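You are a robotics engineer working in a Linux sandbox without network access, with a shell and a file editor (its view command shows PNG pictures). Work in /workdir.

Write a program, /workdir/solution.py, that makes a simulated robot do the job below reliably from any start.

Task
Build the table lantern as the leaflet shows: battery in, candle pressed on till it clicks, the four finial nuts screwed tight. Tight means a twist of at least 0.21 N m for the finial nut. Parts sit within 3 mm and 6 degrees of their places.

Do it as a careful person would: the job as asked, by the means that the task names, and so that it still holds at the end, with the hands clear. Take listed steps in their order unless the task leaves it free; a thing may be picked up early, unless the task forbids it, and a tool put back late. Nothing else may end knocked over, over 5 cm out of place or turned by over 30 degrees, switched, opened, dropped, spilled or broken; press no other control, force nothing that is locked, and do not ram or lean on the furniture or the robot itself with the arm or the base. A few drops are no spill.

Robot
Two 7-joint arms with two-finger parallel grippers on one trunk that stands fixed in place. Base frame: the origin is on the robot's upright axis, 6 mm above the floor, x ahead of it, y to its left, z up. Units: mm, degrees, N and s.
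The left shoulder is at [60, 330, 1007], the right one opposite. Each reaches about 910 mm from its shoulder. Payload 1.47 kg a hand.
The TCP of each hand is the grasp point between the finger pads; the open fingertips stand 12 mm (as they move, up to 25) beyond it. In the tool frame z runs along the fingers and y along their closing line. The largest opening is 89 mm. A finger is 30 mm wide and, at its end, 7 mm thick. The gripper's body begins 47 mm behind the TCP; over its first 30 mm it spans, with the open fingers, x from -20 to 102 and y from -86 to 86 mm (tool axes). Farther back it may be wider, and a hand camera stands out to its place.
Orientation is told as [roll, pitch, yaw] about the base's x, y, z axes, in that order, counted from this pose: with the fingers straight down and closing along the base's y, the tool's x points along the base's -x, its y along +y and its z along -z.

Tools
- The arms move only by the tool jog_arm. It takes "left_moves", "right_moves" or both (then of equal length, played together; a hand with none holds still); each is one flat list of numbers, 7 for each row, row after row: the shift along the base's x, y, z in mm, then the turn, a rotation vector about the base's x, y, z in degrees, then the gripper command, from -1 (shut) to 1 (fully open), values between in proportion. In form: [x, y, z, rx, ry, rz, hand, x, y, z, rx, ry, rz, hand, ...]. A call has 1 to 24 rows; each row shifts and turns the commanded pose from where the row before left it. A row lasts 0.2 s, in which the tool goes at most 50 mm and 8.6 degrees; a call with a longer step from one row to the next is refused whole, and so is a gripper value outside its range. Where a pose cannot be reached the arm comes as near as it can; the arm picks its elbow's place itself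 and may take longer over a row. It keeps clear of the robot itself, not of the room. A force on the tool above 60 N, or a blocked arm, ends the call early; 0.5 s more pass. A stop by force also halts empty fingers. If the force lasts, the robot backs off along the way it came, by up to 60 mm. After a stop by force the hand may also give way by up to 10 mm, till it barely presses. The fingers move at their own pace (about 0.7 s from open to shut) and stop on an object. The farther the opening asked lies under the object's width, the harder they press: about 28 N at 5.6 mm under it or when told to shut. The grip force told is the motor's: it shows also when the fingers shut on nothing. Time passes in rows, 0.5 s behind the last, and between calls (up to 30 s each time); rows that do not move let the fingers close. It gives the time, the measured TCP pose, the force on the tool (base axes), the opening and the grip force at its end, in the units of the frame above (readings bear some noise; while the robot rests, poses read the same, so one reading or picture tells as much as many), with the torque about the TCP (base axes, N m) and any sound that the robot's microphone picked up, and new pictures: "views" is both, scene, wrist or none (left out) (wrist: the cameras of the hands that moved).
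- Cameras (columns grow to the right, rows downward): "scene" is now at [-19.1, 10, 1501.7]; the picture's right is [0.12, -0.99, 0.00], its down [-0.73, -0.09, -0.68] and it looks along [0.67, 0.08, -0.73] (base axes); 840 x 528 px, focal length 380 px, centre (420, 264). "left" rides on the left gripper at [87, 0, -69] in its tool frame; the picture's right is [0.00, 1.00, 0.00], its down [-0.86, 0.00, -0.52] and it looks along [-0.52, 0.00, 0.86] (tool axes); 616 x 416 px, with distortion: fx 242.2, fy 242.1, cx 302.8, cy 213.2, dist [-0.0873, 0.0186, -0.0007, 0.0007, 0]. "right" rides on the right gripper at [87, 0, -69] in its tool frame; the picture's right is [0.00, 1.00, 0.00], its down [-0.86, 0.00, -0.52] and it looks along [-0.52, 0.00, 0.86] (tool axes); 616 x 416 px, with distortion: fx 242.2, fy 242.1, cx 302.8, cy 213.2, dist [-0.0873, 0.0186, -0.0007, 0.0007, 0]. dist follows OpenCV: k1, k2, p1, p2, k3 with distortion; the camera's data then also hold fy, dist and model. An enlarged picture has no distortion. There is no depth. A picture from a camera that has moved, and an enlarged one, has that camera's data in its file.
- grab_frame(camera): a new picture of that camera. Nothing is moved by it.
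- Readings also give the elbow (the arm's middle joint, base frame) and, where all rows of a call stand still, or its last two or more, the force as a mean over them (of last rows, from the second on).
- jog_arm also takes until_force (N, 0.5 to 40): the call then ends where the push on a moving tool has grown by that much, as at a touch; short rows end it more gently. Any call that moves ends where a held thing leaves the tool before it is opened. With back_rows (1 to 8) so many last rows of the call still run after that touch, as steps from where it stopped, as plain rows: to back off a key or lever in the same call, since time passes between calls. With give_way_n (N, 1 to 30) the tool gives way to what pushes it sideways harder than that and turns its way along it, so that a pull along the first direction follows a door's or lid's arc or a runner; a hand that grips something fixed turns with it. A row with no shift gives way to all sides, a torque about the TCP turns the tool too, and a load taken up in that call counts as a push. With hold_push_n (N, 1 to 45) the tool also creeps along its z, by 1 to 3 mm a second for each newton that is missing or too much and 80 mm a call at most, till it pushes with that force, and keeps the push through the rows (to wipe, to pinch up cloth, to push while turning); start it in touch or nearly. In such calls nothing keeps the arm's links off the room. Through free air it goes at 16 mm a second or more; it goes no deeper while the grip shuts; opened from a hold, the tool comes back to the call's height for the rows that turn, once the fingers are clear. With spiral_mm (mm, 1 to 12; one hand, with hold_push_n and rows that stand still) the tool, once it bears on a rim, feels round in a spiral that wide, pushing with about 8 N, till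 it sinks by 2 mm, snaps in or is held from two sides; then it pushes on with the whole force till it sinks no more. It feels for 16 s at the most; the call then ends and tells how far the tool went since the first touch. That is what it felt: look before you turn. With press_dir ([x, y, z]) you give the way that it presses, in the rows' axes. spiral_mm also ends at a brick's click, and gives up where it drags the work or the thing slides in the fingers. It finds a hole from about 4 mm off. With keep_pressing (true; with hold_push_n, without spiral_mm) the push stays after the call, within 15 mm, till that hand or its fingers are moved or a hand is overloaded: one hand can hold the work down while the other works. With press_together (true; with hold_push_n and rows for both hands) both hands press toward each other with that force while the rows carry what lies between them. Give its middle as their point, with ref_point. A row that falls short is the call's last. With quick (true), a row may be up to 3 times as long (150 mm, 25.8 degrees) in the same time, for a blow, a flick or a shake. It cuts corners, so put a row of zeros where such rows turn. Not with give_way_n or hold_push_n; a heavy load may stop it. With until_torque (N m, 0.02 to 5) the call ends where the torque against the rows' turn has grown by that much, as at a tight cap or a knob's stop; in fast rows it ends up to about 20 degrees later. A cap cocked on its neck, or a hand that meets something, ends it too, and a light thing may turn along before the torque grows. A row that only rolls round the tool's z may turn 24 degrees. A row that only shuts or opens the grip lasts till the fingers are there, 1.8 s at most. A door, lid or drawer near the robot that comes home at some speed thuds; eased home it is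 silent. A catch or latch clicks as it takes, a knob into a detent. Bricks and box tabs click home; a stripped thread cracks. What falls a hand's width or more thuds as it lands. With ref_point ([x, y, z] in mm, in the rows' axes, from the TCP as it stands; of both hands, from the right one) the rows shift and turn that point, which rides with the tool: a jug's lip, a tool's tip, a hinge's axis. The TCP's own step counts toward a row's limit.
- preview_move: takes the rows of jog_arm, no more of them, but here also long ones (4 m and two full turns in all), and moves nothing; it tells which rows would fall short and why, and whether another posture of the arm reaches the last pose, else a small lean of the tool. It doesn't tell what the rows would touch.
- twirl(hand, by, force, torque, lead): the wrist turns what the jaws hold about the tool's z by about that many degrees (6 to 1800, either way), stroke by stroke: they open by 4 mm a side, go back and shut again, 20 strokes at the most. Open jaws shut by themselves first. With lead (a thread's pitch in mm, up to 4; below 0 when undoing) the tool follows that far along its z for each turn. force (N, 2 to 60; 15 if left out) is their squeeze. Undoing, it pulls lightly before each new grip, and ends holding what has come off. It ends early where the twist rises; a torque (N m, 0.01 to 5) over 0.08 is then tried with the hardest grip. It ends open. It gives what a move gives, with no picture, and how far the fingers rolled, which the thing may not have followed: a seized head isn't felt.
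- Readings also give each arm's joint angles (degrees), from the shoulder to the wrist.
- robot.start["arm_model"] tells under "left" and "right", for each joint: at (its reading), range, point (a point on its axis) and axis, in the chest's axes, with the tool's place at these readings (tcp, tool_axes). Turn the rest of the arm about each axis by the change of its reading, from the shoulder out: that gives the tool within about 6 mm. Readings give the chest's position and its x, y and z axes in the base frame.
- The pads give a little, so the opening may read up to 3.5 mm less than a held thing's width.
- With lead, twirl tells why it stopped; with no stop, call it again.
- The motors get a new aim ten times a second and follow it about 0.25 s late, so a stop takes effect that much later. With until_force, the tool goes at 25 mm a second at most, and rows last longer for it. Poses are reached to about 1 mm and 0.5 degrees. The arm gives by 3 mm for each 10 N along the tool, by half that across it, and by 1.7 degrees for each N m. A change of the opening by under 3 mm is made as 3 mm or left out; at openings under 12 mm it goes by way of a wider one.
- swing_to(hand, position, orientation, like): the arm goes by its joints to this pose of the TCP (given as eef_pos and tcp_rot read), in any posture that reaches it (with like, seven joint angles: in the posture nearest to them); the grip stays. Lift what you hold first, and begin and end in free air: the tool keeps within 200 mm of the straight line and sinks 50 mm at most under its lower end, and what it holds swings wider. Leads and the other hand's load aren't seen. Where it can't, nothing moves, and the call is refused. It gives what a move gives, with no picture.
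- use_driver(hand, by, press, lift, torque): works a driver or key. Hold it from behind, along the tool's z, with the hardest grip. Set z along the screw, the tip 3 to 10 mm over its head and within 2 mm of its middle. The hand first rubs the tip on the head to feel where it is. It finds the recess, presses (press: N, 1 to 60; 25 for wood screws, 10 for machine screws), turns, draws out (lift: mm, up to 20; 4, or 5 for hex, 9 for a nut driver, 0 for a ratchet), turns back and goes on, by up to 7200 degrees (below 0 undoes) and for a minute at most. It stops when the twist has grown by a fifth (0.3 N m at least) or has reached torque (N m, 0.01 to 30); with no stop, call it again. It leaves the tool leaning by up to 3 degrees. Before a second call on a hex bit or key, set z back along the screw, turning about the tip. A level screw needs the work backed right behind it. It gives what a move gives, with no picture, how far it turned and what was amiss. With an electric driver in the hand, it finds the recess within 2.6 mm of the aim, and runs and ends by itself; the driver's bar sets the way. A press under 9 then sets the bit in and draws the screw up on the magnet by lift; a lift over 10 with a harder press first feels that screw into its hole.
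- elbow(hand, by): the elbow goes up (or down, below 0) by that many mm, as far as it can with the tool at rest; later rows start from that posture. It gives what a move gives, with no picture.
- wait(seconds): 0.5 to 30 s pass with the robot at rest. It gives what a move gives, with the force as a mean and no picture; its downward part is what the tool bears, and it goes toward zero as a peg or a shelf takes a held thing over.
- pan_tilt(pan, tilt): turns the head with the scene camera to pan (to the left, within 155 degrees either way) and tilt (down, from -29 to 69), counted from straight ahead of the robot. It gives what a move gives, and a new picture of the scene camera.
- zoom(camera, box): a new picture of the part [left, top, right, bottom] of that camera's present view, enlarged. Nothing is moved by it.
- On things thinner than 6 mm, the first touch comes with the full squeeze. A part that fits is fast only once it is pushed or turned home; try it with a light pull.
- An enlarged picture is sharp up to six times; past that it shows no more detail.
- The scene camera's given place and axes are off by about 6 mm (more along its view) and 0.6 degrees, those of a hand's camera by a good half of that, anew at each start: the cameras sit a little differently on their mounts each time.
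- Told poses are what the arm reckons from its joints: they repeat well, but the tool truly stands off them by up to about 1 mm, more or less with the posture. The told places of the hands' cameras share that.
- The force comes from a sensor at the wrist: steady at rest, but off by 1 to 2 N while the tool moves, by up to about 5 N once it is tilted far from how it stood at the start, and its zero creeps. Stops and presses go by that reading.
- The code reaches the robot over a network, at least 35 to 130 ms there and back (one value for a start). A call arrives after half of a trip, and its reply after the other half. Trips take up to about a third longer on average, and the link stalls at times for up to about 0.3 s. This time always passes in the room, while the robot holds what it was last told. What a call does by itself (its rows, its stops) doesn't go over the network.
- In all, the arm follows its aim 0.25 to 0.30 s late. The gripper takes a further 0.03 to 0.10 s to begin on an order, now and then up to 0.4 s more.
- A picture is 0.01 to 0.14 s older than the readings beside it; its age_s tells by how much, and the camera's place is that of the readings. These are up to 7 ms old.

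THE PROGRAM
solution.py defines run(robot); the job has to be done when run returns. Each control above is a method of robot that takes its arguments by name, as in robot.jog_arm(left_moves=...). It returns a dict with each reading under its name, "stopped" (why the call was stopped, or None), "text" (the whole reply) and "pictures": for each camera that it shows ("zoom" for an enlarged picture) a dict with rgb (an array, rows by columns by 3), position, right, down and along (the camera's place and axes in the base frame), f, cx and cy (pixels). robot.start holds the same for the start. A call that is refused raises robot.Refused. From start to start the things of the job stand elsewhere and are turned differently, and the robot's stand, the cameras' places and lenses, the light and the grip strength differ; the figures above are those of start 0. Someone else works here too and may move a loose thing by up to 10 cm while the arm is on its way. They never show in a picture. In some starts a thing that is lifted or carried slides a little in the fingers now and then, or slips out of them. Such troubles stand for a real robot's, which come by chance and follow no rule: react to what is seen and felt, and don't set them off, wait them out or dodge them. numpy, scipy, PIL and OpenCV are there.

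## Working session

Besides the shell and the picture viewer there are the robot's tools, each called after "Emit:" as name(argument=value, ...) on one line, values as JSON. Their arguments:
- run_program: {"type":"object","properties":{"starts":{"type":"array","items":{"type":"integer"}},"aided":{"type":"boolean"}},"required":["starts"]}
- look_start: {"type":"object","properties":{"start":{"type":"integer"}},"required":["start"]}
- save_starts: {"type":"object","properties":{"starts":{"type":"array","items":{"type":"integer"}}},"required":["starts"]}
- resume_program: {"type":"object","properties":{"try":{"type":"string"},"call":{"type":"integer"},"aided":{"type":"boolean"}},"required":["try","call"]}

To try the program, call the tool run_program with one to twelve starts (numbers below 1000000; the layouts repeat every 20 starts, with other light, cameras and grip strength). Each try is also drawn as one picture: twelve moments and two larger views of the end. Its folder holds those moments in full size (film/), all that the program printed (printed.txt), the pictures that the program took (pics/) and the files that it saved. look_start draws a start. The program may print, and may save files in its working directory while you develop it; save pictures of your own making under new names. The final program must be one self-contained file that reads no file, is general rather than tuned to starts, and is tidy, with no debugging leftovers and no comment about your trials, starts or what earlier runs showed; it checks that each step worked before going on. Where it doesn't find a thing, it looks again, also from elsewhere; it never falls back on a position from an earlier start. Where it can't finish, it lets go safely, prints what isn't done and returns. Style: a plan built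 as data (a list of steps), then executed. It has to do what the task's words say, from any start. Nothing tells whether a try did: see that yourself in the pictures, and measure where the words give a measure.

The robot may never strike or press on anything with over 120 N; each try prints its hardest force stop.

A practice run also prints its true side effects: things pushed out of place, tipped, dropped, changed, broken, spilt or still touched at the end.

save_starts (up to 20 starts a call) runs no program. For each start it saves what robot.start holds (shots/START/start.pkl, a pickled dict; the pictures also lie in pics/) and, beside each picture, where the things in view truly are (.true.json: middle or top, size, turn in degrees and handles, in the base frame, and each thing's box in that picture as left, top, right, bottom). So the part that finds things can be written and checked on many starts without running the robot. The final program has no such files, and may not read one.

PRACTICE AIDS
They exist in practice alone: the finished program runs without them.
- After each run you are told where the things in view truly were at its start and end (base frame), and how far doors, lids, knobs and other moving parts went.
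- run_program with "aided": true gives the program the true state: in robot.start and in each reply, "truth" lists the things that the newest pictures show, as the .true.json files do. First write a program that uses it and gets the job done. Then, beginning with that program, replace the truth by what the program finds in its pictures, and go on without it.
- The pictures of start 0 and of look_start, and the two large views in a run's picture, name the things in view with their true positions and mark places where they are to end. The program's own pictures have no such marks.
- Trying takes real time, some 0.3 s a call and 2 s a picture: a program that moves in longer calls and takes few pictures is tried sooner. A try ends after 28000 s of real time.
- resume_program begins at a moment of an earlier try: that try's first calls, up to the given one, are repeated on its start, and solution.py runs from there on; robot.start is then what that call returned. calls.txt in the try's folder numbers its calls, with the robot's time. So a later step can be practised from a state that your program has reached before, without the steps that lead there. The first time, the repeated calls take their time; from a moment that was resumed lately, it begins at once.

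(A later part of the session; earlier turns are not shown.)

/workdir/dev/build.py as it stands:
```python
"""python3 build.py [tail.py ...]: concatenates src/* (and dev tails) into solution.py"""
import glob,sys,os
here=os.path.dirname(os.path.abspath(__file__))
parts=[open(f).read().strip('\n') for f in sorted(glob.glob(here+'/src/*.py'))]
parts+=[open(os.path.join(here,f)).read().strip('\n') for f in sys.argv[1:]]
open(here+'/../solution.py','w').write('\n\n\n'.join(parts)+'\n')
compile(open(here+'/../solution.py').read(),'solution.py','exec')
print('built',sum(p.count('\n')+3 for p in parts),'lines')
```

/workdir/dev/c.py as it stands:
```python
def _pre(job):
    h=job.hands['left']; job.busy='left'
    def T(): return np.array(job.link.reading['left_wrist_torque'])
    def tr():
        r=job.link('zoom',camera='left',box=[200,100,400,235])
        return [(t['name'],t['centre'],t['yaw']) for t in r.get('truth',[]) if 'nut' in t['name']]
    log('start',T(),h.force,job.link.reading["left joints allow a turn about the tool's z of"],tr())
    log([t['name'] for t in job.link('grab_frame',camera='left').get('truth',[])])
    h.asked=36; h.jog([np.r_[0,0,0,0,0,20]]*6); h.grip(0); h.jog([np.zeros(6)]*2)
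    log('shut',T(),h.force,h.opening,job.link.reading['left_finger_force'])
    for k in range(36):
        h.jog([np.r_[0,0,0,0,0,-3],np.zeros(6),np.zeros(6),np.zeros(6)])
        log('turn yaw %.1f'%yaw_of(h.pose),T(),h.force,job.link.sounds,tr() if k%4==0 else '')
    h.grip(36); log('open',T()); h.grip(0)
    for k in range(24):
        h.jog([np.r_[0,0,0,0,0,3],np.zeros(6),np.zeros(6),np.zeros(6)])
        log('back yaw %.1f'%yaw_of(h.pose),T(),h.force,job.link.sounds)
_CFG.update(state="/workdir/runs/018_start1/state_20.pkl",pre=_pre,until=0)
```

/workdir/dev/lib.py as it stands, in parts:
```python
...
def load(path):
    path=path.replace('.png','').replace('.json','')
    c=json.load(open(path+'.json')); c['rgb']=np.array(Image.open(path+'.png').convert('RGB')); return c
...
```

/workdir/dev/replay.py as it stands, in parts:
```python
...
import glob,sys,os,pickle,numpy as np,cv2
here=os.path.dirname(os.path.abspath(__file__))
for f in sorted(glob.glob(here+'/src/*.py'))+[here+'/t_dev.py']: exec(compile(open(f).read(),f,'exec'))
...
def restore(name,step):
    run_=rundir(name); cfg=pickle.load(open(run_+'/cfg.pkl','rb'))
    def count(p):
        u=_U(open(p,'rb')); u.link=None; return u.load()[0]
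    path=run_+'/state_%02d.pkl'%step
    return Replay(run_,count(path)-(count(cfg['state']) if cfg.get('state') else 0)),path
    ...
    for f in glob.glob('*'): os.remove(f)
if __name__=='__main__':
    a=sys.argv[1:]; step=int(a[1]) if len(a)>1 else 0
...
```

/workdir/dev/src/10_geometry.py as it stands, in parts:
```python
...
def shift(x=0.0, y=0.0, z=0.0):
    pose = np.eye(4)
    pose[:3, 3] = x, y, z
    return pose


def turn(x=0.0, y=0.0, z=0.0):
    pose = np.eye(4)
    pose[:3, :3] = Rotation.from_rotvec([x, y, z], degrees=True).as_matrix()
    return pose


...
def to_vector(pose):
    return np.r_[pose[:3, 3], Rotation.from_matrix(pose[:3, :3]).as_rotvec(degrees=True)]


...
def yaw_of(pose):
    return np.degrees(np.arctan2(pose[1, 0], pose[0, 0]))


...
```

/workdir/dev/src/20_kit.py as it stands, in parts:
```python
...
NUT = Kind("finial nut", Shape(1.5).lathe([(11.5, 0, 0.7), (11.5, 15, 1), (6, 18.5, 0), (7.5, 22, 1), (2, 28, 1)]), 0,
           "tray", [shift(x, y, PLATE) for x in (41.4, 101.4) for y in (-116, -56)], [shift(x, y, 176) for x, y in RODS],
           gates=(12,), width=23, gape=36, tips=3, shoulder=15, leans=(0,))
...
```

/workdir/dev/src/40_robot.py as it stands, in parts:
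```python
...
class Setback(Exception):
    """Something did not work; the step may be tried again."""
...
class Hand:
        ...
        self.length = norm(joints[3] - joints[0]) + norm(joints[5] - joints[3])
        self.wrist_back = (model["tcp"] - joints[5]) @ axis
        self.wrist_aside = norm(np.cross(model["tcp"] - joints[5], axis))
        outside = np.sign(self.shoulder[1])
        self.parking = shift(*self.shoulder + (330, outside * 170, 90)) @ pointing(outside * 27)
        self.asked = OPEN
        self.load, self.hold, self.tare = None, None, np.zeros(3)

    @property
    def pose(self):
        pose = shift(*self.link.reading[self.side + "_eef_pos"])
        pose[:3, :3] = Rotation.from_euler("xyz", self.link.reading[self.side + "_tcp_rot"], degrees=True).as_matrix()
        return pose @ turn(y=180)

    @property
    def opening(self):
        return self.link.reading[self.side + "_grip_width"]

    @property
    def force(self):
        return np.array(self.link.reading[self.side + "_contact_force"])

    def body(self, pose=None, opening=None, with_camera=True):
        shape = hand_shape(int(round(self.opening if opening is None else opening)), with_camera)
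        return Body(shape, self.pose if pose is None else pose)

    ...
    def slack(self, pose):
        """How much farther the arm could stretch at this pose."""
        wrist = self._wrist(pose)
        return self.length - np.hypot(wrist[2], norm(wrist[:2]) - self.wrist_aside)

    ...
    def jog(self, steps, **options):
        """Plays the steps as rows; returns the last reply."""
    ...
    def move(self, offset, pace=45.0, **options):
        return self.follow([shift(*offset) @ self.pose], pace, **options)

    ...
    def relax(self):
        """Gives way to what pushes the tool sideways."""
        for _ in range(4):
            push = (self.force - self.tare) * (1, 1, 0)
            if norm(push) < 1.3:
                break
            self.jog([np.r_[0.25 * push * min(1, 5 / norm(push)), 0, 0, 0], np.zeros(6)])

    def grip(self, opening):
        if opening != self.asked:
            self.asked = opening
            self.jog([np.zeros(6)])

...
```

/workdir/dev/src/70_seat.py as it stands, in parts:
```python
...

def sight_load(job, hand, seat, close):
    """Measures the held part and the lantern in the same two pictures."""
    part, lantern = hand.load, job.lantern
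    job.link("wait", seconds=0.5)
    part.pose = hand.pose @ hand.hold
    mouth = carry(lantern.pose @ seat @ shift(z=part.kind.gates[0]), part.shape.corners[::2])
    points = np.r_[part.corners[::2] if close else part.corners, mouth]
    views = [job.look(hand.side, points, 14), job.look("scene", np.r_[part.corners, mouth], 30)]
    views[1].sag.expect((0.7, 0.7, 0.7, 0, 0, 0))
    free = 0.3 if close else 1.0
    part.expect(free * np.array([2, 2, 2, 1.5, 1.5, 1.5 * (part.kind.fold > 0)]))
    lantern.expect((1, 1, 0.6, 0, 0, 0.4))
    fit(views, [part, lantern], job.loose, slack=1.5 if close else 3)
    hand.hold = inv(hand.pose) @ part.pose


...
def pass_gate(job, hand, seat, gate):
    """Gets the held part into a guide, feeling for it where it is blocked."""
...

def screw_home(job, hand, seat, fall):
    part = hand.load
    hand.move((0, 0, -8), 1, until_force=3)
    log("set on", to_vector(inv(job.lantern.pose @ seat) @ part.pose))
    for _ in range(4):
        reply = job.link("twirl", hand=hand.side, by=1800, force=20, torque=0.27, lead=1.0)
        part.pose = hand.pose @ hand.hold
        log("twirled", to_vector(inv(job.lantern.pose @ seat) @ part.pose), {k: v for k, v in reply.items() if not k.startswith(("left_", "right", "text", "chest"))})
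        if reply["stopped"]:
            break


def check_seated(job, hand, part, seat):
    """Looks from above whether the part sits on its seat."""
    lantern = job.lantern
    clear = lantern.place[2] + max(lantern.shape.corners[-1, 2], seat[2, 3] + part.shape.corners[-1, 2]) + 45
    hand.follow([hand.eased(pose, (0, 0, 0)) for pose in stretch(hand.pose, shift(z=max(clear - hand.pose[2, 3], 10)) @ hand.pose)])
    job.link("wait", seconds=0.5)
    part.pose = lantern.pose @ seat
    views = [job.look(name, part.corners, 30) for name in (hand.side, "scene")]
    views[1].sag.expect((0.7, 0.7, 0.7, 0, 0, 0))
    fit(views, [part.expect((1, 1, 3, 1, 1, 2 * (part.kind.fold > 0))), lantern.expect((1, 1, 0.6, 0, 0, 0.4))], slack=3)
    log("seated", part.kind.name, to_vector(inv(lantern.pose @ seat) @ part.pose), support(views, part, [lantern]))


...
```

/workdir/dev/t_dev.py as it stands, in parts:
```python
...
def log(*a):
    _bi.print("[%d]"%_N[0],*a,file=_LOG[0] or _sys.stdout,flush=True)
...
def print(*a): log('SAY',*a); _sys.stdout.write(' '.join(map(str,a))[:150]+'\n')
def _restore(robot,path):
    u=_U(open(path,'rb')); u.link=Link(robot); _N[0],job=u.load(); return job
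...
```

Emit:
resume_program(try="018_start1", call=730, aided=true)

```text
start 1: the program ran to its end; ended at 1254 s after 0 calls; force stops 0; side effects: none; picture: runs/020_start1/film.png
truly, at the start (base frame, mm): lantern base middle [793.0, 23.0, 842.0], turned -98.0 degrees; lantern battery middle [773.0, 326.0, 769.0], turned -91.0 degrees; grooved post middle [617.0, 284.0, 828.0], turned -91.0 degrees; skirt board middle [593.0, -259.0, 776.0], turned -85.0 degrees; lattice panel middle [604.0, -383.0, 808.0], turned -85.0 degrees; grooved post middle [616.0, 219.0, 828.0], turned -91.0 degrees; skirt board middle [643.0, -254.0, 776.0], turned -85.0 degrees; lattice panel middle [654.0, -378.0, 808.0], turned -85.0 degrees; grooved post middle [552.0, 285.0, 828.0], turned -91.0 degrees; skirt board middle [693.0, -250.0, 776.0], turned -85.0 degrees; lattice panel middle [704.0, -373.0, 808.0], turned -85.0 degrees; grooved post middle [551.0, 220.0, 828.0], turned -91.0 degrees; skirt board middle [742.0, -245.0, 776.0], turned -85.0 degrees; lattice panel middle [754.0, -369.0, 808.0], turned -85.0 degrees; top frame middle [599.0, 392.0, 771.0], turned -91.0 degrees; lantern roof middle [749.0, 414.0, 780.0], turned -91.0 degrees
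truly, at the end (base frame, mm): lantern base middle [590.0, 26.0, 842.0], turned -87.0 degrees; grooved post middle [536.0, 75.0, 844.0], turned -87.0 degrees; skirt board middle [642.0, 28.0, 796.0], turned 93.0 degrees; lattice panel middle [643.0, 29.0, 864.0], turned 93.0 degrees; grooved post middle [540.0, -29.0, 844.0], turned -90.0 degrees; lattice panel middle [588.0, 78.0, 864.0], turned 3.0 degrees; grooved post middle [640.0, 80.0, 844.0], turned -87.0 degrees; skirt board middle [592.0, -26.0, 796.0], turned -177.0 degrees; lattice panel middle [593.0, -26.0, 864.0], turned 3.0 degrees; grooved post middle [645.0, -24.0, 844.0], turned -87.0 degrees; skirt board middle [538.0, 23.0, 796.0], turned -87.0 degrees; lattice panel middle [538.0, 24.0, 864.0], turned 93.0 degrees; top frame middle [590.0, 26.0, 919.0], turned -87.0 degrees; lantern roof middle [749.0, 414.0, 780.0], turned -91.0 degrees; finial nut middle [639.0, 80.0, 939.0], turned -107.0 degrees; finial nut middle [644.0, -24.0, 939.0], turned -118.0 degrees
line 1499, in run
    try: _main(_Rec(robot),_CFG)
         ~~~~~^^^^^^^^^^^^^^^^^^
  File "solution.py", line 1493, in _main
    if cfg.get('pre'): cfg['pre'](job)
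                       ~~~~~~~~~~^^^^^
  File "solution.py", line 1509, in _pre
    log('start',T(),h.force,job.link.reading["left joints allow a turn about the tool's z of"],tr())
                            ~~~~~~~~~~~~~~~~^^^^^^^^^^^^^^^^^^^^^^^^^^^^^^^^^^^^^^^^^^^^^^^^^^
KeyError: "left joints allow a turn about the tool's z of"
```

```bash
cd /workdir; grep -v '\]  *\. ' runs/020*/log.txt | cut -c1-200 | sed 's/  */ /g'
```

```text
[736] Traceback (most recent call last):
 File "solution.py", line 1499, in run
 try: _main(_Rec(robot),_CFG)
 ~~~~~^^^^^^^^^^^^^^^^^^
 File "solution.py", line 1493, in _main
 if cfg.get('pre'): cfg['pre'](job)
 ~~~~~~~~~~^^^^^
 File "solution.py", line 1509, in _pre
 log('start',T(),h.force,job.link.reading["left joints allow a turn about the tool's z of"],tr())
 ~~~~~~~~~~~~~~~~^^^^^^^^^^^^^^^^^^^^^^^^^^^^^^^^^^^^^^^^^^^^^^^^^^
KeyError: "left joints allow a turn about the tool's z of"
```

```bash
cd /workdir/dev; python3 - <<'E'
s=open('c.py').read()
s=s.replace(''',job.link.reading["left joints allow a turn about the tool's z of"]''','')
s=s.replace("r=job.link('zoom',camera='left',box=[200,100,400,235])","r=job.link('grab_frame',camera='left')").replace("if 'nut' in t['name']]","if 'nut' in t['name'] and t['centre'][1]>50 and t['centre'][2]>900]").replace("tr() if k%4==0 else ''","tr() if k%2==0 else ''")
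s=s.replace("log('back yaw %.1f'%yaw_of(h.pose),T(),h.force,job.link.sounds)","log('back yaw %.1f'%yaw_of(h.pose),T(),h.force,job.link.sounds,tr() if k%2==0 else '')").replace("range(36)","range(28)").replace("range(24)","range(16)")
open('c.py','w').write(s)
E
python3 build.py t_dev.py c.py
```

```text
built 1522 lines
```

Emit:
resume_program(try="018_start1", call=730, aided=true)

```text
start 1: the program ran to its end; ended at 1324 s after 73 calls; force stops 0; side effects: lantern finial0 is still touched; picture: runs/021_start1/film.png
truly, at the start (base frame, mm): lantern base middle [793.0, 23.0, 842.0], turned -98.0 degrees; lantern battery middle [773.0, 326.0, 769.0], turned -91.0 degrees; grooved post middle [617.0, 284.0, 828.0], turned -91.0 degrees; skirt board middle [593.0, -259.0, 776.0], turned -85.0 degrees; lattice panel middle [604.0, -383.0, 808.0], turned -85.0 degrees; grooved post middle [616.0, 219.0, 828.0], turned -91.0 degrees; skirt board middle [643.0, -254.0, 776.0], turned -85.0 degrees; lattice panel middle [654.0, -378.0, 808.0], turned -85.0 degrees; grooved post middle [552.0, 285.0, 828.0], turned -91.0 degrees; skirt board middle [693.0, -250.0, 776.0], turned -85.0 degrees; lattice panel middle [704.0, -373.0, 808.0], turned -85.0 degrees; grooved post middle [551.0, 220.0, 828.0], turned -91.0 degrees; skirt board middle [742.0, -245.0, 776.0], turned -85.0 degrees; lattice panel middle [754.0, -369.0, 808.0], turned -85.0 degrees; top frame middle [599.0, 392.0, 771.0], turned -91.0 degrees; lantern roof middle [749.0, 414.0, 780.0], turned -91.0 degrees
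truly, at the end (base frame, mm): lantern base middle [590.0, 26.0, 842.0], turned -87.0 degrees; grooved post middle [535.0, 75.0, 844.0], turned -86.0 degrees; skirt board middle [641.0, 29.0, 796.0], turned 93.0 degrees; lattice panel middle [642.0, 29.0, 864.0], turned 93.0 degrees; grooved post middle [540.0, -28.0, 844.0], turned -89.0 degrees; skirt board middle [587.0, 78.0, 796.0], turned -177.0 degrees; lattice panel middle [587.0, 78.0, 864.0], turned 3.0 degrees; grooved post middle [639.0, 81.0, 844.0], turned -87.0 degrees; skirt board middle [592.0, -26.0, 796.0], turned -177.0 degrees; lattice panel middle [593.0, -26.0, 864.0], turned 3.0 degrees; grooved post middle [645.0, -23.0, 844.0], turned -87.0 degrees; skirt board middle [538.0, 23.0, 796.0], turned -87.0 degrees; lattice panel middle [538.0, 24.0, 864.0], turned 93.0 degrees; top frame middle [590.0, 26.0, 919.0], turned -87.0 degrees; lantern roof middle [749.0, 414.0, 780.0], turned -91.0 degrees; electric candle middle [590.0, 26.0, 818.0], turned -88.0 degrees
The lantern is built.
```

```bash
cd /workdir; grep -v '\]  *\. ' runs/021*/log.txt | cut -c1-200 | sed 's/  */ /g; s/finial nut//'
```

```text
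[737] start [-0.09 -0.02 0.03] [-0.1 0.6 0.3] []
[738] ['lantern base', 'grooved post', 'skirt board', 'lattice panel', 'grooved post', 'skirt board', 'lattice panel', 'grooved post', 'skirt board', 'lattice panel', 'grooved post', 'skirt board', 'l
[741] shut [-0.06 -0.04 -0.02] [-0.3 0.5 0.1] 22.7 27.2
[743] turn yaw -80.7 [0.02 0.07 0.04] [-0.8 1. 1.4] [] [('', [639.0, 80.0, 939.0], -110.0)]
[744] turn yaw -83.7 [-0.05 -0.08 0.02] [-1.1 1.3 1.2] [] 
[746] turn yaw -86.6 [-0.07 0.32 0. ] [0.4 1. 1.1] [] [('', [639.0, 80.0, 939.0], -116.0)]
[747] turn yaw -89.4 [-0.09 -0.18 0.15] [ 0.5 -0.1 0.1] [] 
[749] turn yaw -92.4 [-0.08 -0.19 0.14] [-0.3 0.4 0.4] [] [('', [639.0, 80.0, 939.0], -121.0)]
[750] turn yaw -95.4 [-0.13 -0.14 0.22] [0.1 0.6 0.4] [] 
[752] turn yaw -98.2 [-0.08 -0.13 0.24] [-0.8 1.4 1. ] [] [('', [639.0, 80.0, 939.0], -124.0)]
[753] turn yaw -101.1 [0.02 0.19 0.3 ] [-0.5 1.2 1.5] [] 
[755] turn yaw -104.2 [0.02 0.33 0.22] [0.8 0.9 0.9] [] [('', [639.0, 80.0, 939.0], -128.0)]
[756] turn yaw -107.1 [-0.1 0. 0.43] [-0.7 1.5 1.3] [] 
[758] turn yaw -110.1 [-0.05 0.06 0.32] [2.9 0.5 0.3] [] []
[759] turn yaw -113.2 [0.03 0.18 0.32] [3.8 1.3 0.3] [] 
[761] turn yaw -115.9 [-0.08 -0.16 0.31] [4.1 0.4 0.1] [] []
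[762] turn yaw -119.3 [-0.12 0.02 0.37] [4.6 0.1 0.2] [] 
[764] turn yaw -122.2 [-0.13 0.02 0.37] [4.5 0.4 0.3] [] []
[765] turn yaw -125.1 [-0.12 0.01 0.31] [4.9 0.3 0.2] [] 
[767] turn yaw -128.1 [-0.11 -0.02 0.3 ] [ 4.4 0.3 -0.1] [] []
[768] turn yaw -131.1 [-0.21 -0.05 0.27] [4.1 0.3 0. ] [] 
[770] turn yaw -134.2 [-0.11 -0.02 0.3 ] [ 4.6 -0.4 0.2] [] []
[771] turn yaw -137.5 [-0.02 0.16 0.24] [-1.4 0.9 1.5] [] 
[773] turn yaw -140.4 [-0.08 -0.02 0.25] [ 3.3 -2.1 0. ] [] []
[774] turn yaw -143.2 [-0.18 -0.07 0.2 ] [0.8 1. 1.1] [] 
[776] turn yaw -146.1 [-0.12 -0.05 0.29] [ 3.7 -0.7 0.3] [] []
[777] turn yaw -149.2 [-0.1 0.02 0.26] [ 3.8 -0.8 0.1] [] 
[779] turn yaw -152.1 [ 0.05 -0.01 0.23] [ 3.5 -1. 0.2] [] [('', [639.0, 80.0, 939.0], -133.0)]
[780] turn yaw -155.1 [0.03 0.03 0.27] [ 4.2 -1.1 0.5] [] 
[782] turn yaw -158.1 [ 0.1 -0.01 0.33] [ 2.9 -0.3 0.4] [] [('', [639.0, 80.0, 939.0], -133.0)]
[783] turn yaw -161.1 [0.05 0.04 0.27] [ 4. -0.7 0.2] [] 
[784] open [-0.09 0.04 0.03]
[787] back yaw -159.1 [-0.09 0.01 -0.08] [-1. 1.7 1.5] [] [('', [639.0, 80.0, 939.0], -133.0)]
[788] back yaw -156.3 [ 0.14 0.19 -0.2 ] [-0.2 0.7 1. ] [] 
[790] back yaw -152.9 [-0.34 -0.17 -0.15] [-1.3 1.5 0.2] [] [('', [639.0, 80.0, 939.0], -130.0)]
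[791] back yaw -150.1 [-0.19 0.09 -0.08] [-1.7 2.8 1.7] [] 
[793] back yaw -147.2 [ 0.14 0.22 -0.18] [0.4 3. 0.6] [] []
[794] back yaw -144.0 [ 0.07 0.19 -0.03] [-1.3 4.3 2. ] [] 
[796] back yaw -140.8 [-0.13 -0.2 -0.08] [-1.8 4.4 0.9] [] []
[797] back yaw -138.0 [-0.13 -0.12 -0.06] [1.3 1. 0.2] [] 
[799] back yaw -134.7 [0.11 0.21 0.02] [0.3 2.7 0.2] [] []
[800] back yaw -131.8 [ 0.01 0.13 -0.02] [0.1 3.5 0.8] [] 
[802] back yaw -128.8 [0.08 0.1 0. ] [0.3 3.7 0.8] [] []
[803] back yaw -126.0 [-0.05 0. 0. ] [-0.4 3.8 0.6] [] 
[805] back yaw -122.9 [-0.03 -0.02 0.01] [-0.7 3.5 0.7] [] []
[806] back yaw -119.7 [-0.08 -0.08 0.01] [-1.1 4. 0.8] [] 
[808] back yaw -117.0 [-0.1 0.01 0.02] [0.2 1.8 0.3] [] []
[809] back yaw -113.9 [-0.11 -0.03 0.01] [-1. 3.1 0.7] [] 
[809] SAY The lantern is built.
[809] END t 1323.5 cpu 2 real 212
```

```bash
cd /workdir/dev; python3 - <<'E'
p='src/70_seat.py'; s=open(p).read()
a=s.index('def screw_home'); b=s.index('def check_seated')
s=s[:a]+'''def tighten(hand):
    """Turns the nut on by small steps with the hardest grip; returns the twist that it has borne."""
    tare, twists, best = hand.torque[2], [], 0.0
    hand.grip(0)
    while len(twists) < 14 and best < TIGHT + 0.09:
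        hand.jog([np.r_[0, 0, 0, *3 * hand.pose[:3, 2]], np.zeros(6), np.zeros(6)])
        twists.append(hand.torque[2] - tare)
        best = max(best, sum(twists[-3:]) / 3)
    log("twists", np.array(twists), best)
    hand.grip(NUT.gape)
    return best


def screw_home(job, hand, seat, fall):
    """Runs the nut down its thread and tightens it."""
    pass_gate(job, hand, seat, NUT.gates[0])
    hand.relax()
    hand.move((0, 0, -6), 1, until_force=3)
    log("set on", to_vector(inv(job.lantern.pose @ seat) @ hand.load.pose))
    hand.asked = NUT.gape
    for _ in range(6):
        if job.link("twirl", hand=hand.side, by=1800, force=20, torque=0.15, lead=1.0)["stopped"]:
            hand.travel_roll = None
            if tighten(hand) >= TIGHT + 0.02:
                return
    raise Setback("the nut does not get tight")


'''.replace("            hand.travel_roll = None\n","            hand.unwind(50)\n")+s[b:]
s=s.replace('''def sight_load(''','''TIGHT = 0.21        # N m


def sight_load(''',1)
open(p,'w').write(s)
p='src/40_robot.py'; s=open(p).read()
s=s.replace('''    def body(self, pose=None''','''    @property
    def torque(self):
        return np.array(self.link.reading[self.side + "_wrist_torque"])

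    def body(self, pose=None''')
s=s.replace('''    def grip(self, opening):''','''    def unwind(self, stroke):
        """Rolls the open hand about its axis to where it has the most reach for a stroke of so many degrees."""
        roll = self.roll(self.pose)
        self.jog([np.r_[0, 0, 0, *self.pose[:3, 2] * (roll - stroke / 2) / 12]] * 12 + [np.zeros(6)])

    def grip(self, opening):''')
open(p,'w').write(s)
E
python3 - <<'E'
import sys; sys.argv=['x']
exec(open('/workdir/dev/replay.py').read().split("if __name__")[0].replace("__file__","'/workdir/dev/replay.py'"))
robot,path=restore('018',19); job=_restore(robot,path); h=job.hands['left']
p=h.pose; print(yaw_of(p),h.roll(p),h.slack(p), job.link.reading['left_joint angles'])
for a in range(-180,181,30): q=p@turn(z=a); print(a,round(h.roll(q)),round(h.slack(shift(z=-42)@q),1))
E
```

```text
[704] SAY -40.40000000000002 -9.130064429809945 11.18212847976713 [28.8, 46.9, 5.3, 44.5, -3.6, 85.7, -7.8]
-40.40000000000002 -9.130064429809945 11.18212847976713 [28.8, 46.9, 5.3, 44.5, -3.6, 85.7, -7.8]
[704] SAY -180 171 25.2
-180 171 25.2
[704] SAY -150 141 25.2
-150 141 25.2
[704] SAY -120 111 25.2
-120 111 25.2
[704] SAY -90 81 25.2
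-90 81 25.2
[704] SAY -60 51 25.2
-60 51 25.2
[704] SAY -30 21 25.2
-30 21 25.2
[704] SAY 0 -9 25.2
0 -9 25.2
[704] SAY 30 -39 25.2
30 -39 25.2
[704] SAY 60 -69 25.2
60 -69 25.2
[704] SAY 90 -99 25.2
90 -99 25.2
[704] SAY 120 -129 25.2
120 -129 25.2
[704] SAY 150 -159 25.2
150 -159 25.2
[704] SAY 180 171 25.2
180 171 25.2
```

Emit:
run_program(starts=[2,3,4,5,6,7,8,9])

```text
start 2: the program ran to its end; ended at 253 s after 158 calls; force stops 0; side effects: none; picture: runs/022_start2/film.png
truly, at the start (base frame, mm): lantern base middle [770.0, 110.0, 836.0], turned -91.0 degrees; lantern battery middle [770.0, 401.0, 762.0], turned -89.0 degrees; grooved post middle [615.0, 354.0, 822.0], turned -89.0 degrees; skirt board middle [590.0, -206.0, 770.0], turned -75.0 degrees; lattice panel middle [623.0, -326.0, 801.0], turned -75.0 degrees; grooved post middle [616.0, 289.0, 822.0], turned -89.0 degrees; skirt board middle [638.0, -193.0, 770.0], turned -75.0 degrees; lattice panel middle [671.0, -313.0, 801.0], turned -75.0 degrees; grooved post middle [550.0, 354.0, 822.0], turned -89.0 degrees; skirt board middle [687.0, -180.0, 770.0], turned -75.0 degrees; lattice panel middle [719.0, -300.0, 801.0], turned -75.0 degrees; grooved post middle [551.0, 289.0, 822.0], turned -89.0 degrees; skirt board middle [735.0, -167.0, 770.0], turned -75.0 degrees; lattice panel middle [767.0, -287.0, 801.0], turned -75.0 degrees; top frame middle [594.0, 462.0, 765.0], turned -89.0 degrees; lantern roof middle [744.0, 488.0, 774.0], turned -89.0 degrees
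truly, at the end (base frame, mm): lantern base middle [583.0, 20.0, 836.0], turned -90.0 degrees; lantern battery middle [636.0, 124.0, 752.0], turned -100.0 degrees; grooved post middle [615.0, 354.0, 822.0], turned -89.0 degrees; skirt board middle [590.0, -206.0, 770.0], turned -75.0 degrees; lattice panel middle [623.0, -326.0, 801.0], turned -75.0 degrees; grooved post middle [616.0, 289.0, 822.0], turned -89.0 degrees; skirt board middle [638.0, -193.0, 770.0], turned -75.0 degrees; lattice panel middle [671.0, -313.0, 801.0], turned -75.0 degrees; grooved post middle [550.0, 354.0, 822.0], turned -89.0 degrees; skirt board middle [687.0, -180.0, 770.0], turned -75.0 degrees; lattice panel middle [719.0, -300.0, 801.0], turned -75.0 degrees; grooved post middle [551.0, 289.0, 822.0], turned -89.0 degrees; skirt board middle [735.0, -167.0, 770.0], turned -75.0 degrees; lattice panel middle [767.0, -287.0, 801.0], turned -75.0 degrees; top frame middle [594.0, 462.0, 765.0], turned -89.0 degrees; lantern roof middle [744.0, 488.0, 774.0], turned -89.0 degrees
battery in: the left hand was stopped on its way: stopped in row 16 (left hand): the held thing left the tool; the commanded pose is now the measured 
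Not done: battery in; candle pressed on; post 1; post 2; post 3; post 4; skirt board 1; skirt board 2; skirt board 3; skirt board 4; lattice panel 1;

start 3: the program ran to its end; ended at 394 s after 265 calls; force stops 0; side effects: lantern post2 is still touched; picture: runs/022_start3/film.png
truly, at the start (base frame, mm): lantern base middle [770.0, 25.0, 825.0], turned -89.0 degrees; lantern battery middle [783.0, 339.0, 751.0], turned -98.0 degrees; grooved post middle [623.0, 317.0, 811.0], turned -98.0 degrees; skirt board middle [580.0, -232.0, 759.0], turned -82.0 degrees; lattice panel middle [598.0, -354.0, 790.0], turned -82.0 degrees; grooved post middle [614.0, 252.0, 811.0], turned -98.0 degrees; skirt board middle [629.0, -224.0, 759.0], turned -82.0 degrees; lattice panel middle [647.0, -347.0, 790.0], turned -82.0 degrees; grooved post middle [559.0, 326.0, 811.0], turned -98.0 degrees; skirt board middle [679.0, -217.0, 759.0], turned -82.0 degrees; lattice panel middle [697.0, -340.0, 790.0], turned -82.0 degrees; grooved post middle [550.0, 262.0, 811.0], turned -98.0 degrees; skirt board middle [728.0, -210.0, 759.0], turned -82.0 degrees; lattice panel middle [746.0, -332.0, 790.0], turned -82.0 degrees; top frame middle [619.0, 426.0, 754.0], turned -98.0 degrees; lantern roof middle [771.0, 428.0, 763.0], turned -98.0 degrees
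truly, at the end (base frame, mm): lantern base middle [573.0, 22.0, 825.0], turned -88.0 degrees; grooved post middle [623.0, 317.0, 811.0], turned -98.0 degrees; skirt board middle [580.0, -232.0, 759.0], turned -82.0 degrees; lattice panel middle [598.0, -354.0, 790.0], turned -82.0 degrees; grooved post middle [614.0, 252.0, 811.0], turned -98.0 degrees; skirt board middle [629.0, -224.0, 759.0], turned -82.0 degrees; lattice panel middle [647.0, -347.0, 790.0], turned -82.0 degrees; grooved post middle [623.0, 76.0, 975.0], turned -88.0 degrees; skirt board middle [679.0, -217.0, 759.0], turned -82.0 degrees; lattice panel middle [697.0, -340.0, 790.0], turned -82.0 degrees; grooved post middle [627.0, -28.0, 827.0], turned -89.0 degrees; skirt board middle [728.0, -210.0, 759.0], turned -82.0 degrees; lattice panel middle [746.0, -332.0, 790.0], turned -82.0 degrees; top frame middle [619.0, 426.0, 754.0], turned -98.0 degrees; lantern roof middle [771.0, 428.0, 763.0], turned -98.0 degrees; electric candle middle [573.0, 22.0, 800.0], turned -88.0 degrees
post 2: the post sticks on its way down
Not done: post 2; post 3; post 4; skirt board 1; skirt board 2; skirt board 3; skirt board 4; lattice panel 1; lattice panel 2; lattice panel 3; latti

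start 4: the program ran to its end; ended at 196 s after 135 calls; force stops 0; side effects: none; picture: runs/022_start4/film.png
truly, at the start (base frame, mm): lantern base middle [761.0, 54.0, 836.0], turned -77.0 degrees; lantern battery middle [776.0, 360.0, 763.0], turned -85.0 degrees; grooved post middle [625.0, 302.0, 822.0], turned -85.0 degrees; skirt board middle [592.0, -154.0, 770.0], turned -95.0 degrees; lattice panel middle [581.0, -278.0, 802.0], turned -95.0 degrees; grooved post middle [631.0, 237.0, 822.0], turned -85.0 degrees; skirt board middle [642.0, -159.0, 770.0], turned -95.0 degrees; lattice panel middle [631.0, -282.0, 802.0], turned -95.0 degrees; grooved post middle [561.0, 296.0, 822.0], turned -85.0 degrees; skirt board middle [692.0, -163.0, 770.0], turned -95.0 degrees; lattice panel middle [681.0, -286.0, 802.0], turned -95.0 degrees; grooved post middle [566.0, 231.0, 822.0], turned -85.0 degrees; skirt board middle [741.0, -167.0, 770.0], turned -95.0 degrees; lattice panel middle [731.0, -291.0, 802.0], turned -95.0 degrees; top frame middle [596.0, 408.0, 765.0], turned -85.0 degrees; lantern roof middle [743.0, 445.0, 774.0], turned -85.0 degrees
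truly, at the end (base frame, mm): lantern base middle [581.0, 35.0, 836.0], turned -87.0 degrees; lantern battery middle [776.0, 360.0, 763.0], turned -85.0 degrees; grooved post middle [625.0, 302.0, 822.0], turned -85.0 degrees; skirt board middle [592.0, -154.0, 770.0], turned -95.0 degrees; lattice panel middle [581.0, -278.0, 802.0], turned -95.0 degrees; grooved post middle [631.0, 237.0, 822.0], turned -85.0 degrees; skirt board middle [642.0, -159.0, 770.0], turned -95.0 degrees; lattice panel middle [631.0, -282.0, 802.0], turned -95.0 degrees; grooved post middle [561.0, 296.0, 822.0], turned -85.0 degrees; skirt board middle [692.0, -163.0, 770.0], turned -95.0 degrees; lattice panel middle [681.0, -286.0, 802.0], turned -95.0 degrees; grooved post middle [566.0, 231.0, 822.0], turned -85.0 degrees; skirt board middle [741.0, -167.0, 770.0], turned -95.0 degrees; lattice panel middle [731.0, -291.0, 802.0], turned -95.0 degrees; top frame middle [596.0, 408.0, 765.0], turned -85.0 degrees; lantern roof middle [743.0, 445.0, 774.0], turned -85.0 degrees
battery in: jog_arm was refused: row 1 steps farther than a row can; nothing moved
Not done: battery in; candle pressed on; post 1; post 2; post 3; post 4; skirt board 1; skirt board 2; skirt board 3; skirt board 4; lattice panel 1;

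start 5: the program ran to its end; ended at 426 s after 277 calls; force stops 0; side effects: lantern post2 is still touched; picture: runs/022_start5/film.png
truly, at the start (base frame, mm): lantern base middle [789.0, 110.0, 840.0], turned -82.0 degrees; lantern battery middle [759.0, 409.0, 766.0], turned -82.0 degrees; grooved post middle [611.0, 343.0, 826.0], turned -82.0 degrees; skirt board middle [611.0, -147.0, 774.0], turned -94.0 degrees; lattice panel middle [602.0, -270.0, 805.0], turned -94.0 degrees; grooved post middle [620.0, 278.0, 826.0], turned -82.0 degrees; skirt board middle [661.0, -150.0, 774.0], turned -94.0 degrees; lattice panel middle [652.0, -274.0, 805.0], turned -94.0 degrees; grooved post middle [547.0, 334.0, 826.0], turned -82.0 degrees; skirt board middle [711.0, -154.0, 774.0], turned -94.0 degrees; lattice panel middle [702.0, -278.0, 805.0], turned -94.0 degrees; grooved post middle [556.0, 269.0, 826.0], turned -82.0 degrees; skirt board middle [761.0, -158.0, 774.0], turned -94.0 degrees; lattice panel middle [752.0, -281.0, 805.0], turned -94.0 degrees; top frame middle [577.0, 447.0, 769.0], turned -82.0 degrees; lantern roof middle [722.0, 491.0, 778.0], turned -82.0 degrees
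truly, at the end (base frame, mm): lantern base middle [591.0, 43.0, 840.0], turned -87.0 degrees; grooved post middle [611.0, 343.0, 826.0], turned -82.0 degrees; skirt board middle [611.0, -147.0, 774.0], turned -94.0 degrees; lattice panel middle [602.0, -270.0, 805.0], turned -94.0 degrees; grooved post middle [620.0, 278.0, 826.0], turned -82.0 degrees; skirt board middle [661.0, -150.0, 774.0], turned -94.0 degrees; lattice panel middle [652.0, -274.0, 805.0], turned -94.0 degrees; grooved post middle [640.0, 98.0, 990.0], turned -87.0 degrees; skirt board middle [711.0, -154.0, 774.0], turned -94.0 degrees; lattice panel middle [702.0, -278.0, 805.0], turned -94.0 degrees; grooved post middle [645.0, -7.0, 842.0], turned -88.0 degrees; skirt board middle [761.0, -158.0, 774.0], turned -94.0 degrees; lattice panel middle [752.0, -281.0, 805.0], turned -94.0 degrees; top frame middle [577.0, 447.0, 769.0], turned -82.0 degrees; lantern roof middle [722.0, 491.0, 778.0], turned -82.0 degrees; electric candle middle [591.0, 43.0, 815.0], turned -87.0 degrees
post 2: the post sticks on its way down
Not done: post 2; post 3; post 4; skirt board 1; skirt board 2; skirt board 3; skirt board 4; lattice panel 1; lattice panel 2; lattice panel 3; latti

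start 6: the program ran to its end; ended at 387 s after 266 calls; force stops 0; side effects: lantern post2 is still touched; picture: runs/022_start6/film.png
truly, at the start (base frame, mm): lantern base middle [760.0, 31.0, 840.0], turned -82.0 degrees; lantern battery middle [783.0, 338.0, 766.0], turned -91.0 degrees; grooved post middle [627.0, 295.0, 826.0], turned -91.0 degrees; skirt board middle [577.0, -224.0, 774.0], turned -88.0 degrees; lattice panel middle [581.0, -348.0, 805.0], turned -88.0 degrees; grooved post middle [626.0, 230.0, 826.0], turned -91.0 degrees; skirt board middle [627.0, -222.0, 774.0], turned -88.0 degrees; lattice panel middle [631.0, -346.0, 805.0], turned -88.0 degrees; grooved post middle [562.0, 296.0, 826.0], turned -91.0 degrees; skirt board middle [677.0, -220.0, 774.0], turned -88.0 degrees; lattice panel middle [681.0, -344.0, 805.0], turned -88.0 degrees; grooved post middle [561.0, 231.0, 826.0], turned -91.0 degrees; skirt board middle [727.0, -219.0, 774.0], turned -88.0 degrees; lattice panel middle [731.0, -342.0, 805.0], turned -88.0 degrees; top frame middle [609.0, 403.0, 769.0], turned -91.0 degrees; lantern roof middle [759.0, 425.0, 778.0], turned -91.0 degrees
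truly, at the end (base frame, mm): lantern base middle [582.0, 22.0, 840.0], turned -88.0 degrees; grooved post middle [627.0, 295.0, 826.0], turned -91.0 degrees; skirt board middle [577.0, -224.0, 774.0], turned -88.0 degrees; lattice panel middle [581.0, -348.0, 805.0], turned -88.0 degrees; grooved post middle [626.0, 230.0, 826.0], turned -91.0 degrees; skirt board middle [627.0, -222.0, 774.0], turned -88.0 degrees; lattice panel middle [631.0, -346.0, 805.0], turned -88.0 degrees; grooved post middle [632.0, 76.0, 990.0], turned -88.0 degrees; skirt board middle [677.0, -220.0, 774.0], turned -88.0 degrees; lattice panel middle [681.0, -344.0, 805.0], turned -88.0 degrees; grooved post middle [636.0, -28.0, 842.0], turned -88.0 degrees; skirt board middle [727.0, -219.0, 774.0], turned -88.0 degrees; lattice panel middle [731.0, -342.0, 805.0], turned -88.0 degrees; top frame middle [609.0, 403.0, 769.0], turned -91.0 degrees; lantern roof middle [759.0, 425.0, 778.0], turned -91.0 degrees; electric candle middle [582.0, 22.0, 816.0], turned -91.0 degrees
post 2: the post sticks on its way down
Not done: post 2; post 3; post 4; skirt board 1; skirt board 2; skirt board 3; skirt board 4; lattice panel 1; lattice panel 2; lattice panel 3; latti

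start 7: the program ran to its end; ended at 195 s after 132 calls; force stops 0; side effects: none; picture: runs/022_start7/film.png
truly, at the start (base frame, mm): lantern base middle [766.0, 23.0, 844.0], turned -89.0 degrees; lantern battery middle [783.0, 373.0, 770.0], turned -82.0 degrees; grooved post middle [635.0, 308.0, 830.0], turned -82.0 degrees; skirt board middle [603.0, -153.0, 778.0], turned -101.0 degrees; lattice panel middle [579.0, -274.0, 809.0], turned -101.0 degrees; grooved post middle [644.0, 243.0, 830.0], turned -82.0 degrees; skirt board middle [652.0, -162.0, 778.0], turned -101.0 degrees; lattice panel middle [628.0, -284.0, 809.0], turned -101.0 degrees; grooved post middle [571.0, 299.0, 830.0], turned -82.0 degrees; skirt board middle [701.0, -172.0, 778.0], turned -101.0 degrees; lattice panel middle [678.0, -293.0, 809.0], turned -101.0 degrees; grooved post middle [579.0, 235.0, 830.0], turned -82.0 degrees; skirt board middle [750.0, -181.0, 778.0], turned -101.0 degrees; lattice panel middle [727.0, -303.0, 809.0], turned -101.0 degrees; top frame middle [601.0, 412.0, 773.0], turned -82.0 degrees; lantern roof middle [746.0, 456.0, 782.0], turned -82.0 degrees
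truly, at the end (base frame, mm): lantern base middle [573.0, 36.0, 844.0], turned -91.0 degrees; lantern battery middle [783.0, 373.0, 770.0], turned -82.0 degrees; grooved post middle [635.0, 308.0, 830.0], turned -82.0 degrees; skirt board middle [603.0, -153.0, 778.0], turned -101.0 degrees; lattice panel middle [579.0, -274.0, 809.0], turned -101.0 degrees; grooved post middle [644.0, 243.0, 830.0], turned -82.0 degrees; skirt board middle [652.0, -162.0, 778.0], turned -101.0 degrees; lattice panel middle [628.0, -284.0, 809.0], turned -101.0 degrees; grooved post middle [571.0, 299.0, 830.0], turned -82.0 degrees; skirt board middle [701.0, -172.0, 778.0], turned -101.0 degrees; lattice panel middle [678.0, -293.0, 809.0], turned -101.0 degrees; grooved post middle [579.0, 235.0, 830.0], turned -82.0 degrees; skirt board middle [750.0, -181.0, 778.0], turned -101.0 degrees; lattice panel middle [727.0, -303.0, 809.0], turned -101.0 degrees; top frame middle [601.0, 412.0, 773.0], turned -82.0 degrees; lantern roof middle [746.0, 456.0, 782.0], turned -82.0 degrees
battery in: jog_arm was refused: row 1 steps farther than a row can; nothing moved
Not done: battery in; candle pressed on; post 1; post 2; post 3; post 4; skirt board 1; skirt board 2; skirt board 3; skirt board 4; lattice panel 1;

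start 8: the program ran to its end; ended at 222 s after 143 calls; force stops 0; side effects: none; picture: runs/022_start8/film.png
truly, at the start (base frame, mm): lantern base middle [744.0, 46.0, 830.0], turned -79.0 degrees; lantern battery middle [746.0, 350.0, 756.0], turned -83.0 degrees; grooved post middle [598.0, 286.0, 815.0], turned -83.0 degrees; skirt board middle [604.0, -227.0, 763.0], turned -93.0 degrees; lattice panel middle [597.0, -351.0, 795.0], turned -93.0 degrees; grooved post middle [606.0, 221.0, 815.0], turned -83.0 degrees; skirt board middle [654.0, -229.0, 763.0], turned -93.0 degrees; lattice panel middle [647.0, -353.0, 795.0], turned -93.0 degrees; grooved post middle [533.0, 278.0, 815.0], turned -83.0 degrees; skirt board middle [704.0, -232.0, 763.0], turned -93.0 degrees; lattice panel middle [697.0, -356.0, 795.0], turned -93.0 degrees; grooved post middle [541.0, 213.0, 815.0], turned -83.0 degrees; skirt board middle [754.0, -235.0, 763.0], turned -93.0 degrees; lattice panel middle [747.0, -358.0, 795.0], turned -93.0 degrees; top frame middle [564.0, 390.0, 758.0], turned -83.0 degrees; lantern roof middle [710.0, 433.0, 767.0], turned -83.0 degrees
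truly, at the end (base frame, mm): lantern base middle [562.0, 20.0, 830.0], turned -91.0 degrees; lantern battery middle [746.0, 350.0, 756.0], turned -83.0 degrees; grooved post middle [598.0, 286.0, 815.0], turned -83.0 degrees; skirt board middle [604.0, -227.0, 763.0], turned -93.0 degrees; lattice panel middle [597.0, -351.0, 795.0], turned -93.0 degrees; grooved post middle [606.0, 221.0, 815.0], turned -83.0 degrees; skirt board middle [654.0, -229.0, 763.0], turned -93.0 degrees; lattice panel middle [647.0, -353.0, 795.0], turned -93.0 degrees; grooved post middle [533.0, 278.0, 815.0], turned -83.0 degrees; skirt board middle [704.0, -232.0, 763.0], turned -93.0 degrees; lattice panel middle [697.0, -356.0, 795.0], turned -93.0 degrees; grooved post middle [541.0, 213.0, 815.0], turned -83.0 degrees; skirt board middle [754.0, -235.0, 763.0], turned -93.0 degrees; lattice panel middle [747.0, -358.0, 795.0], turned -93.0 degrees; top frame middle [564.0, 390.0, 758.0], turned -83.0 degrees; lantern roof middle [710.0, 433.0, 767.0], turned -83.0 degrees
battery in: jog_arm was refused: row 1 steps farther than a row can; nothing moved
Not done: battery in; candle pressed on; post 1; post 2; post 3; post 4; skirt board 1; skirt board 2; skirt board 3; skirt board 4; lattice panel 1;

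start 9: the program ran to its end; ended at 408 s after 279 calls; force stops 0; side effects: lantern post2 is still touched; picture: runs/022_start9/film.png
truly, at the start (base frame, mm): lantern base middle [800.0, 96.0, 827.0], turned -88.0 degrees; lantern battery middle [775.0, 392.0, 753.0], turned -86.0 degrees; grooved post middle [624.0, 336.0, 813.0], turned -86.0 degrees; skirt board middle [584.0, -206.0, 761.0], turned -79.0 degrees; lattice panel middle [609.0, -327.0, 792.0], turned -79.0 degrees; grooved post middle [628.0, 272.0, 813.0], turned -86.0 degrees; skirt board middle [633.0, -196.0, 761.0], turned -79.0 degrees; lattice panel middle [658.0, -317.0, 792.0], turned -79.0 degrees; grooved post middle [559.0, 332.0, 813.0], turned -86.0 degrees; skirt board middle [682.0, -186.0, 761.0], turned -79.0 degrees; lattice panel middle [707.0, -307.0, 792.0], turned -79.0 degrees; grooved post middle [563.0, 267.0, 813.0], turned -86.0 degrees; skirt board middle [731.0, -176.0, 761.0], turned -79.0 degrees; lattice panel middle [756.0, -297.0, 792.0], turned -79.0 degrees; top frame middle [596.0, 443.0, 756.0], turned -86.0 degrees; lantern roof middle [744.0, 477.0, 765.0], turned -86.0 degrees
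truly, at the end (base frame, mm): lantern base middle [583.0, 26.0, 827.0], turned -88.0 degrees; grooved post middle [624.0, 336.0, 813.0], turned -86.0 degrees; skirt board middle [584.0, -206.0, 761.0], turned -79.0 degrees; lattice panel middle [609.0, -327.0, 792.0], turned -79.0 degrees; grooved post middle [628.0, 272.0, 813.0], turned -86.0 degrees; skirt board middle [633.0, -196.0, 761.0], turned -79.0 degrees; lattice panel middle [658.0, -317.0, 792.0], turned -79.0 degrees; grooved post middle [633.0, 80.0, 977.0], turned -88.0 degrees; skirt board middle [682.0, -186.0, 761.0], turned -79.0 degrees; lattice panel middle [707.0, -307.0, 792.0], turned -79.0 degrees; grooved post middle [637.0, -23.0, 829.0], turned -88.0 degrees; skirt board middle [731.0, -176.0, 761.0], turned -79.0 degrees; lattice panel middle [756.0, -297.0, 792.0], turned -79.0 degrees; top frame middle [596.0, 443.0, 756.0], turned -86.0 degrees; lantern roof middle [744.0, 477.0, 765.0], turned -86.0 degrees; electric candle middle [583.0, 26.0, 802.0], turned -88.0 degrees
post 2: the post sticks on its way down
Not done: post 2; post 3; post 4; skirt board 1; skirt board 2; skirt board 3; skirt board 4; lattice panel 1; lattice panel 2; lattice panel 3; latti
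```

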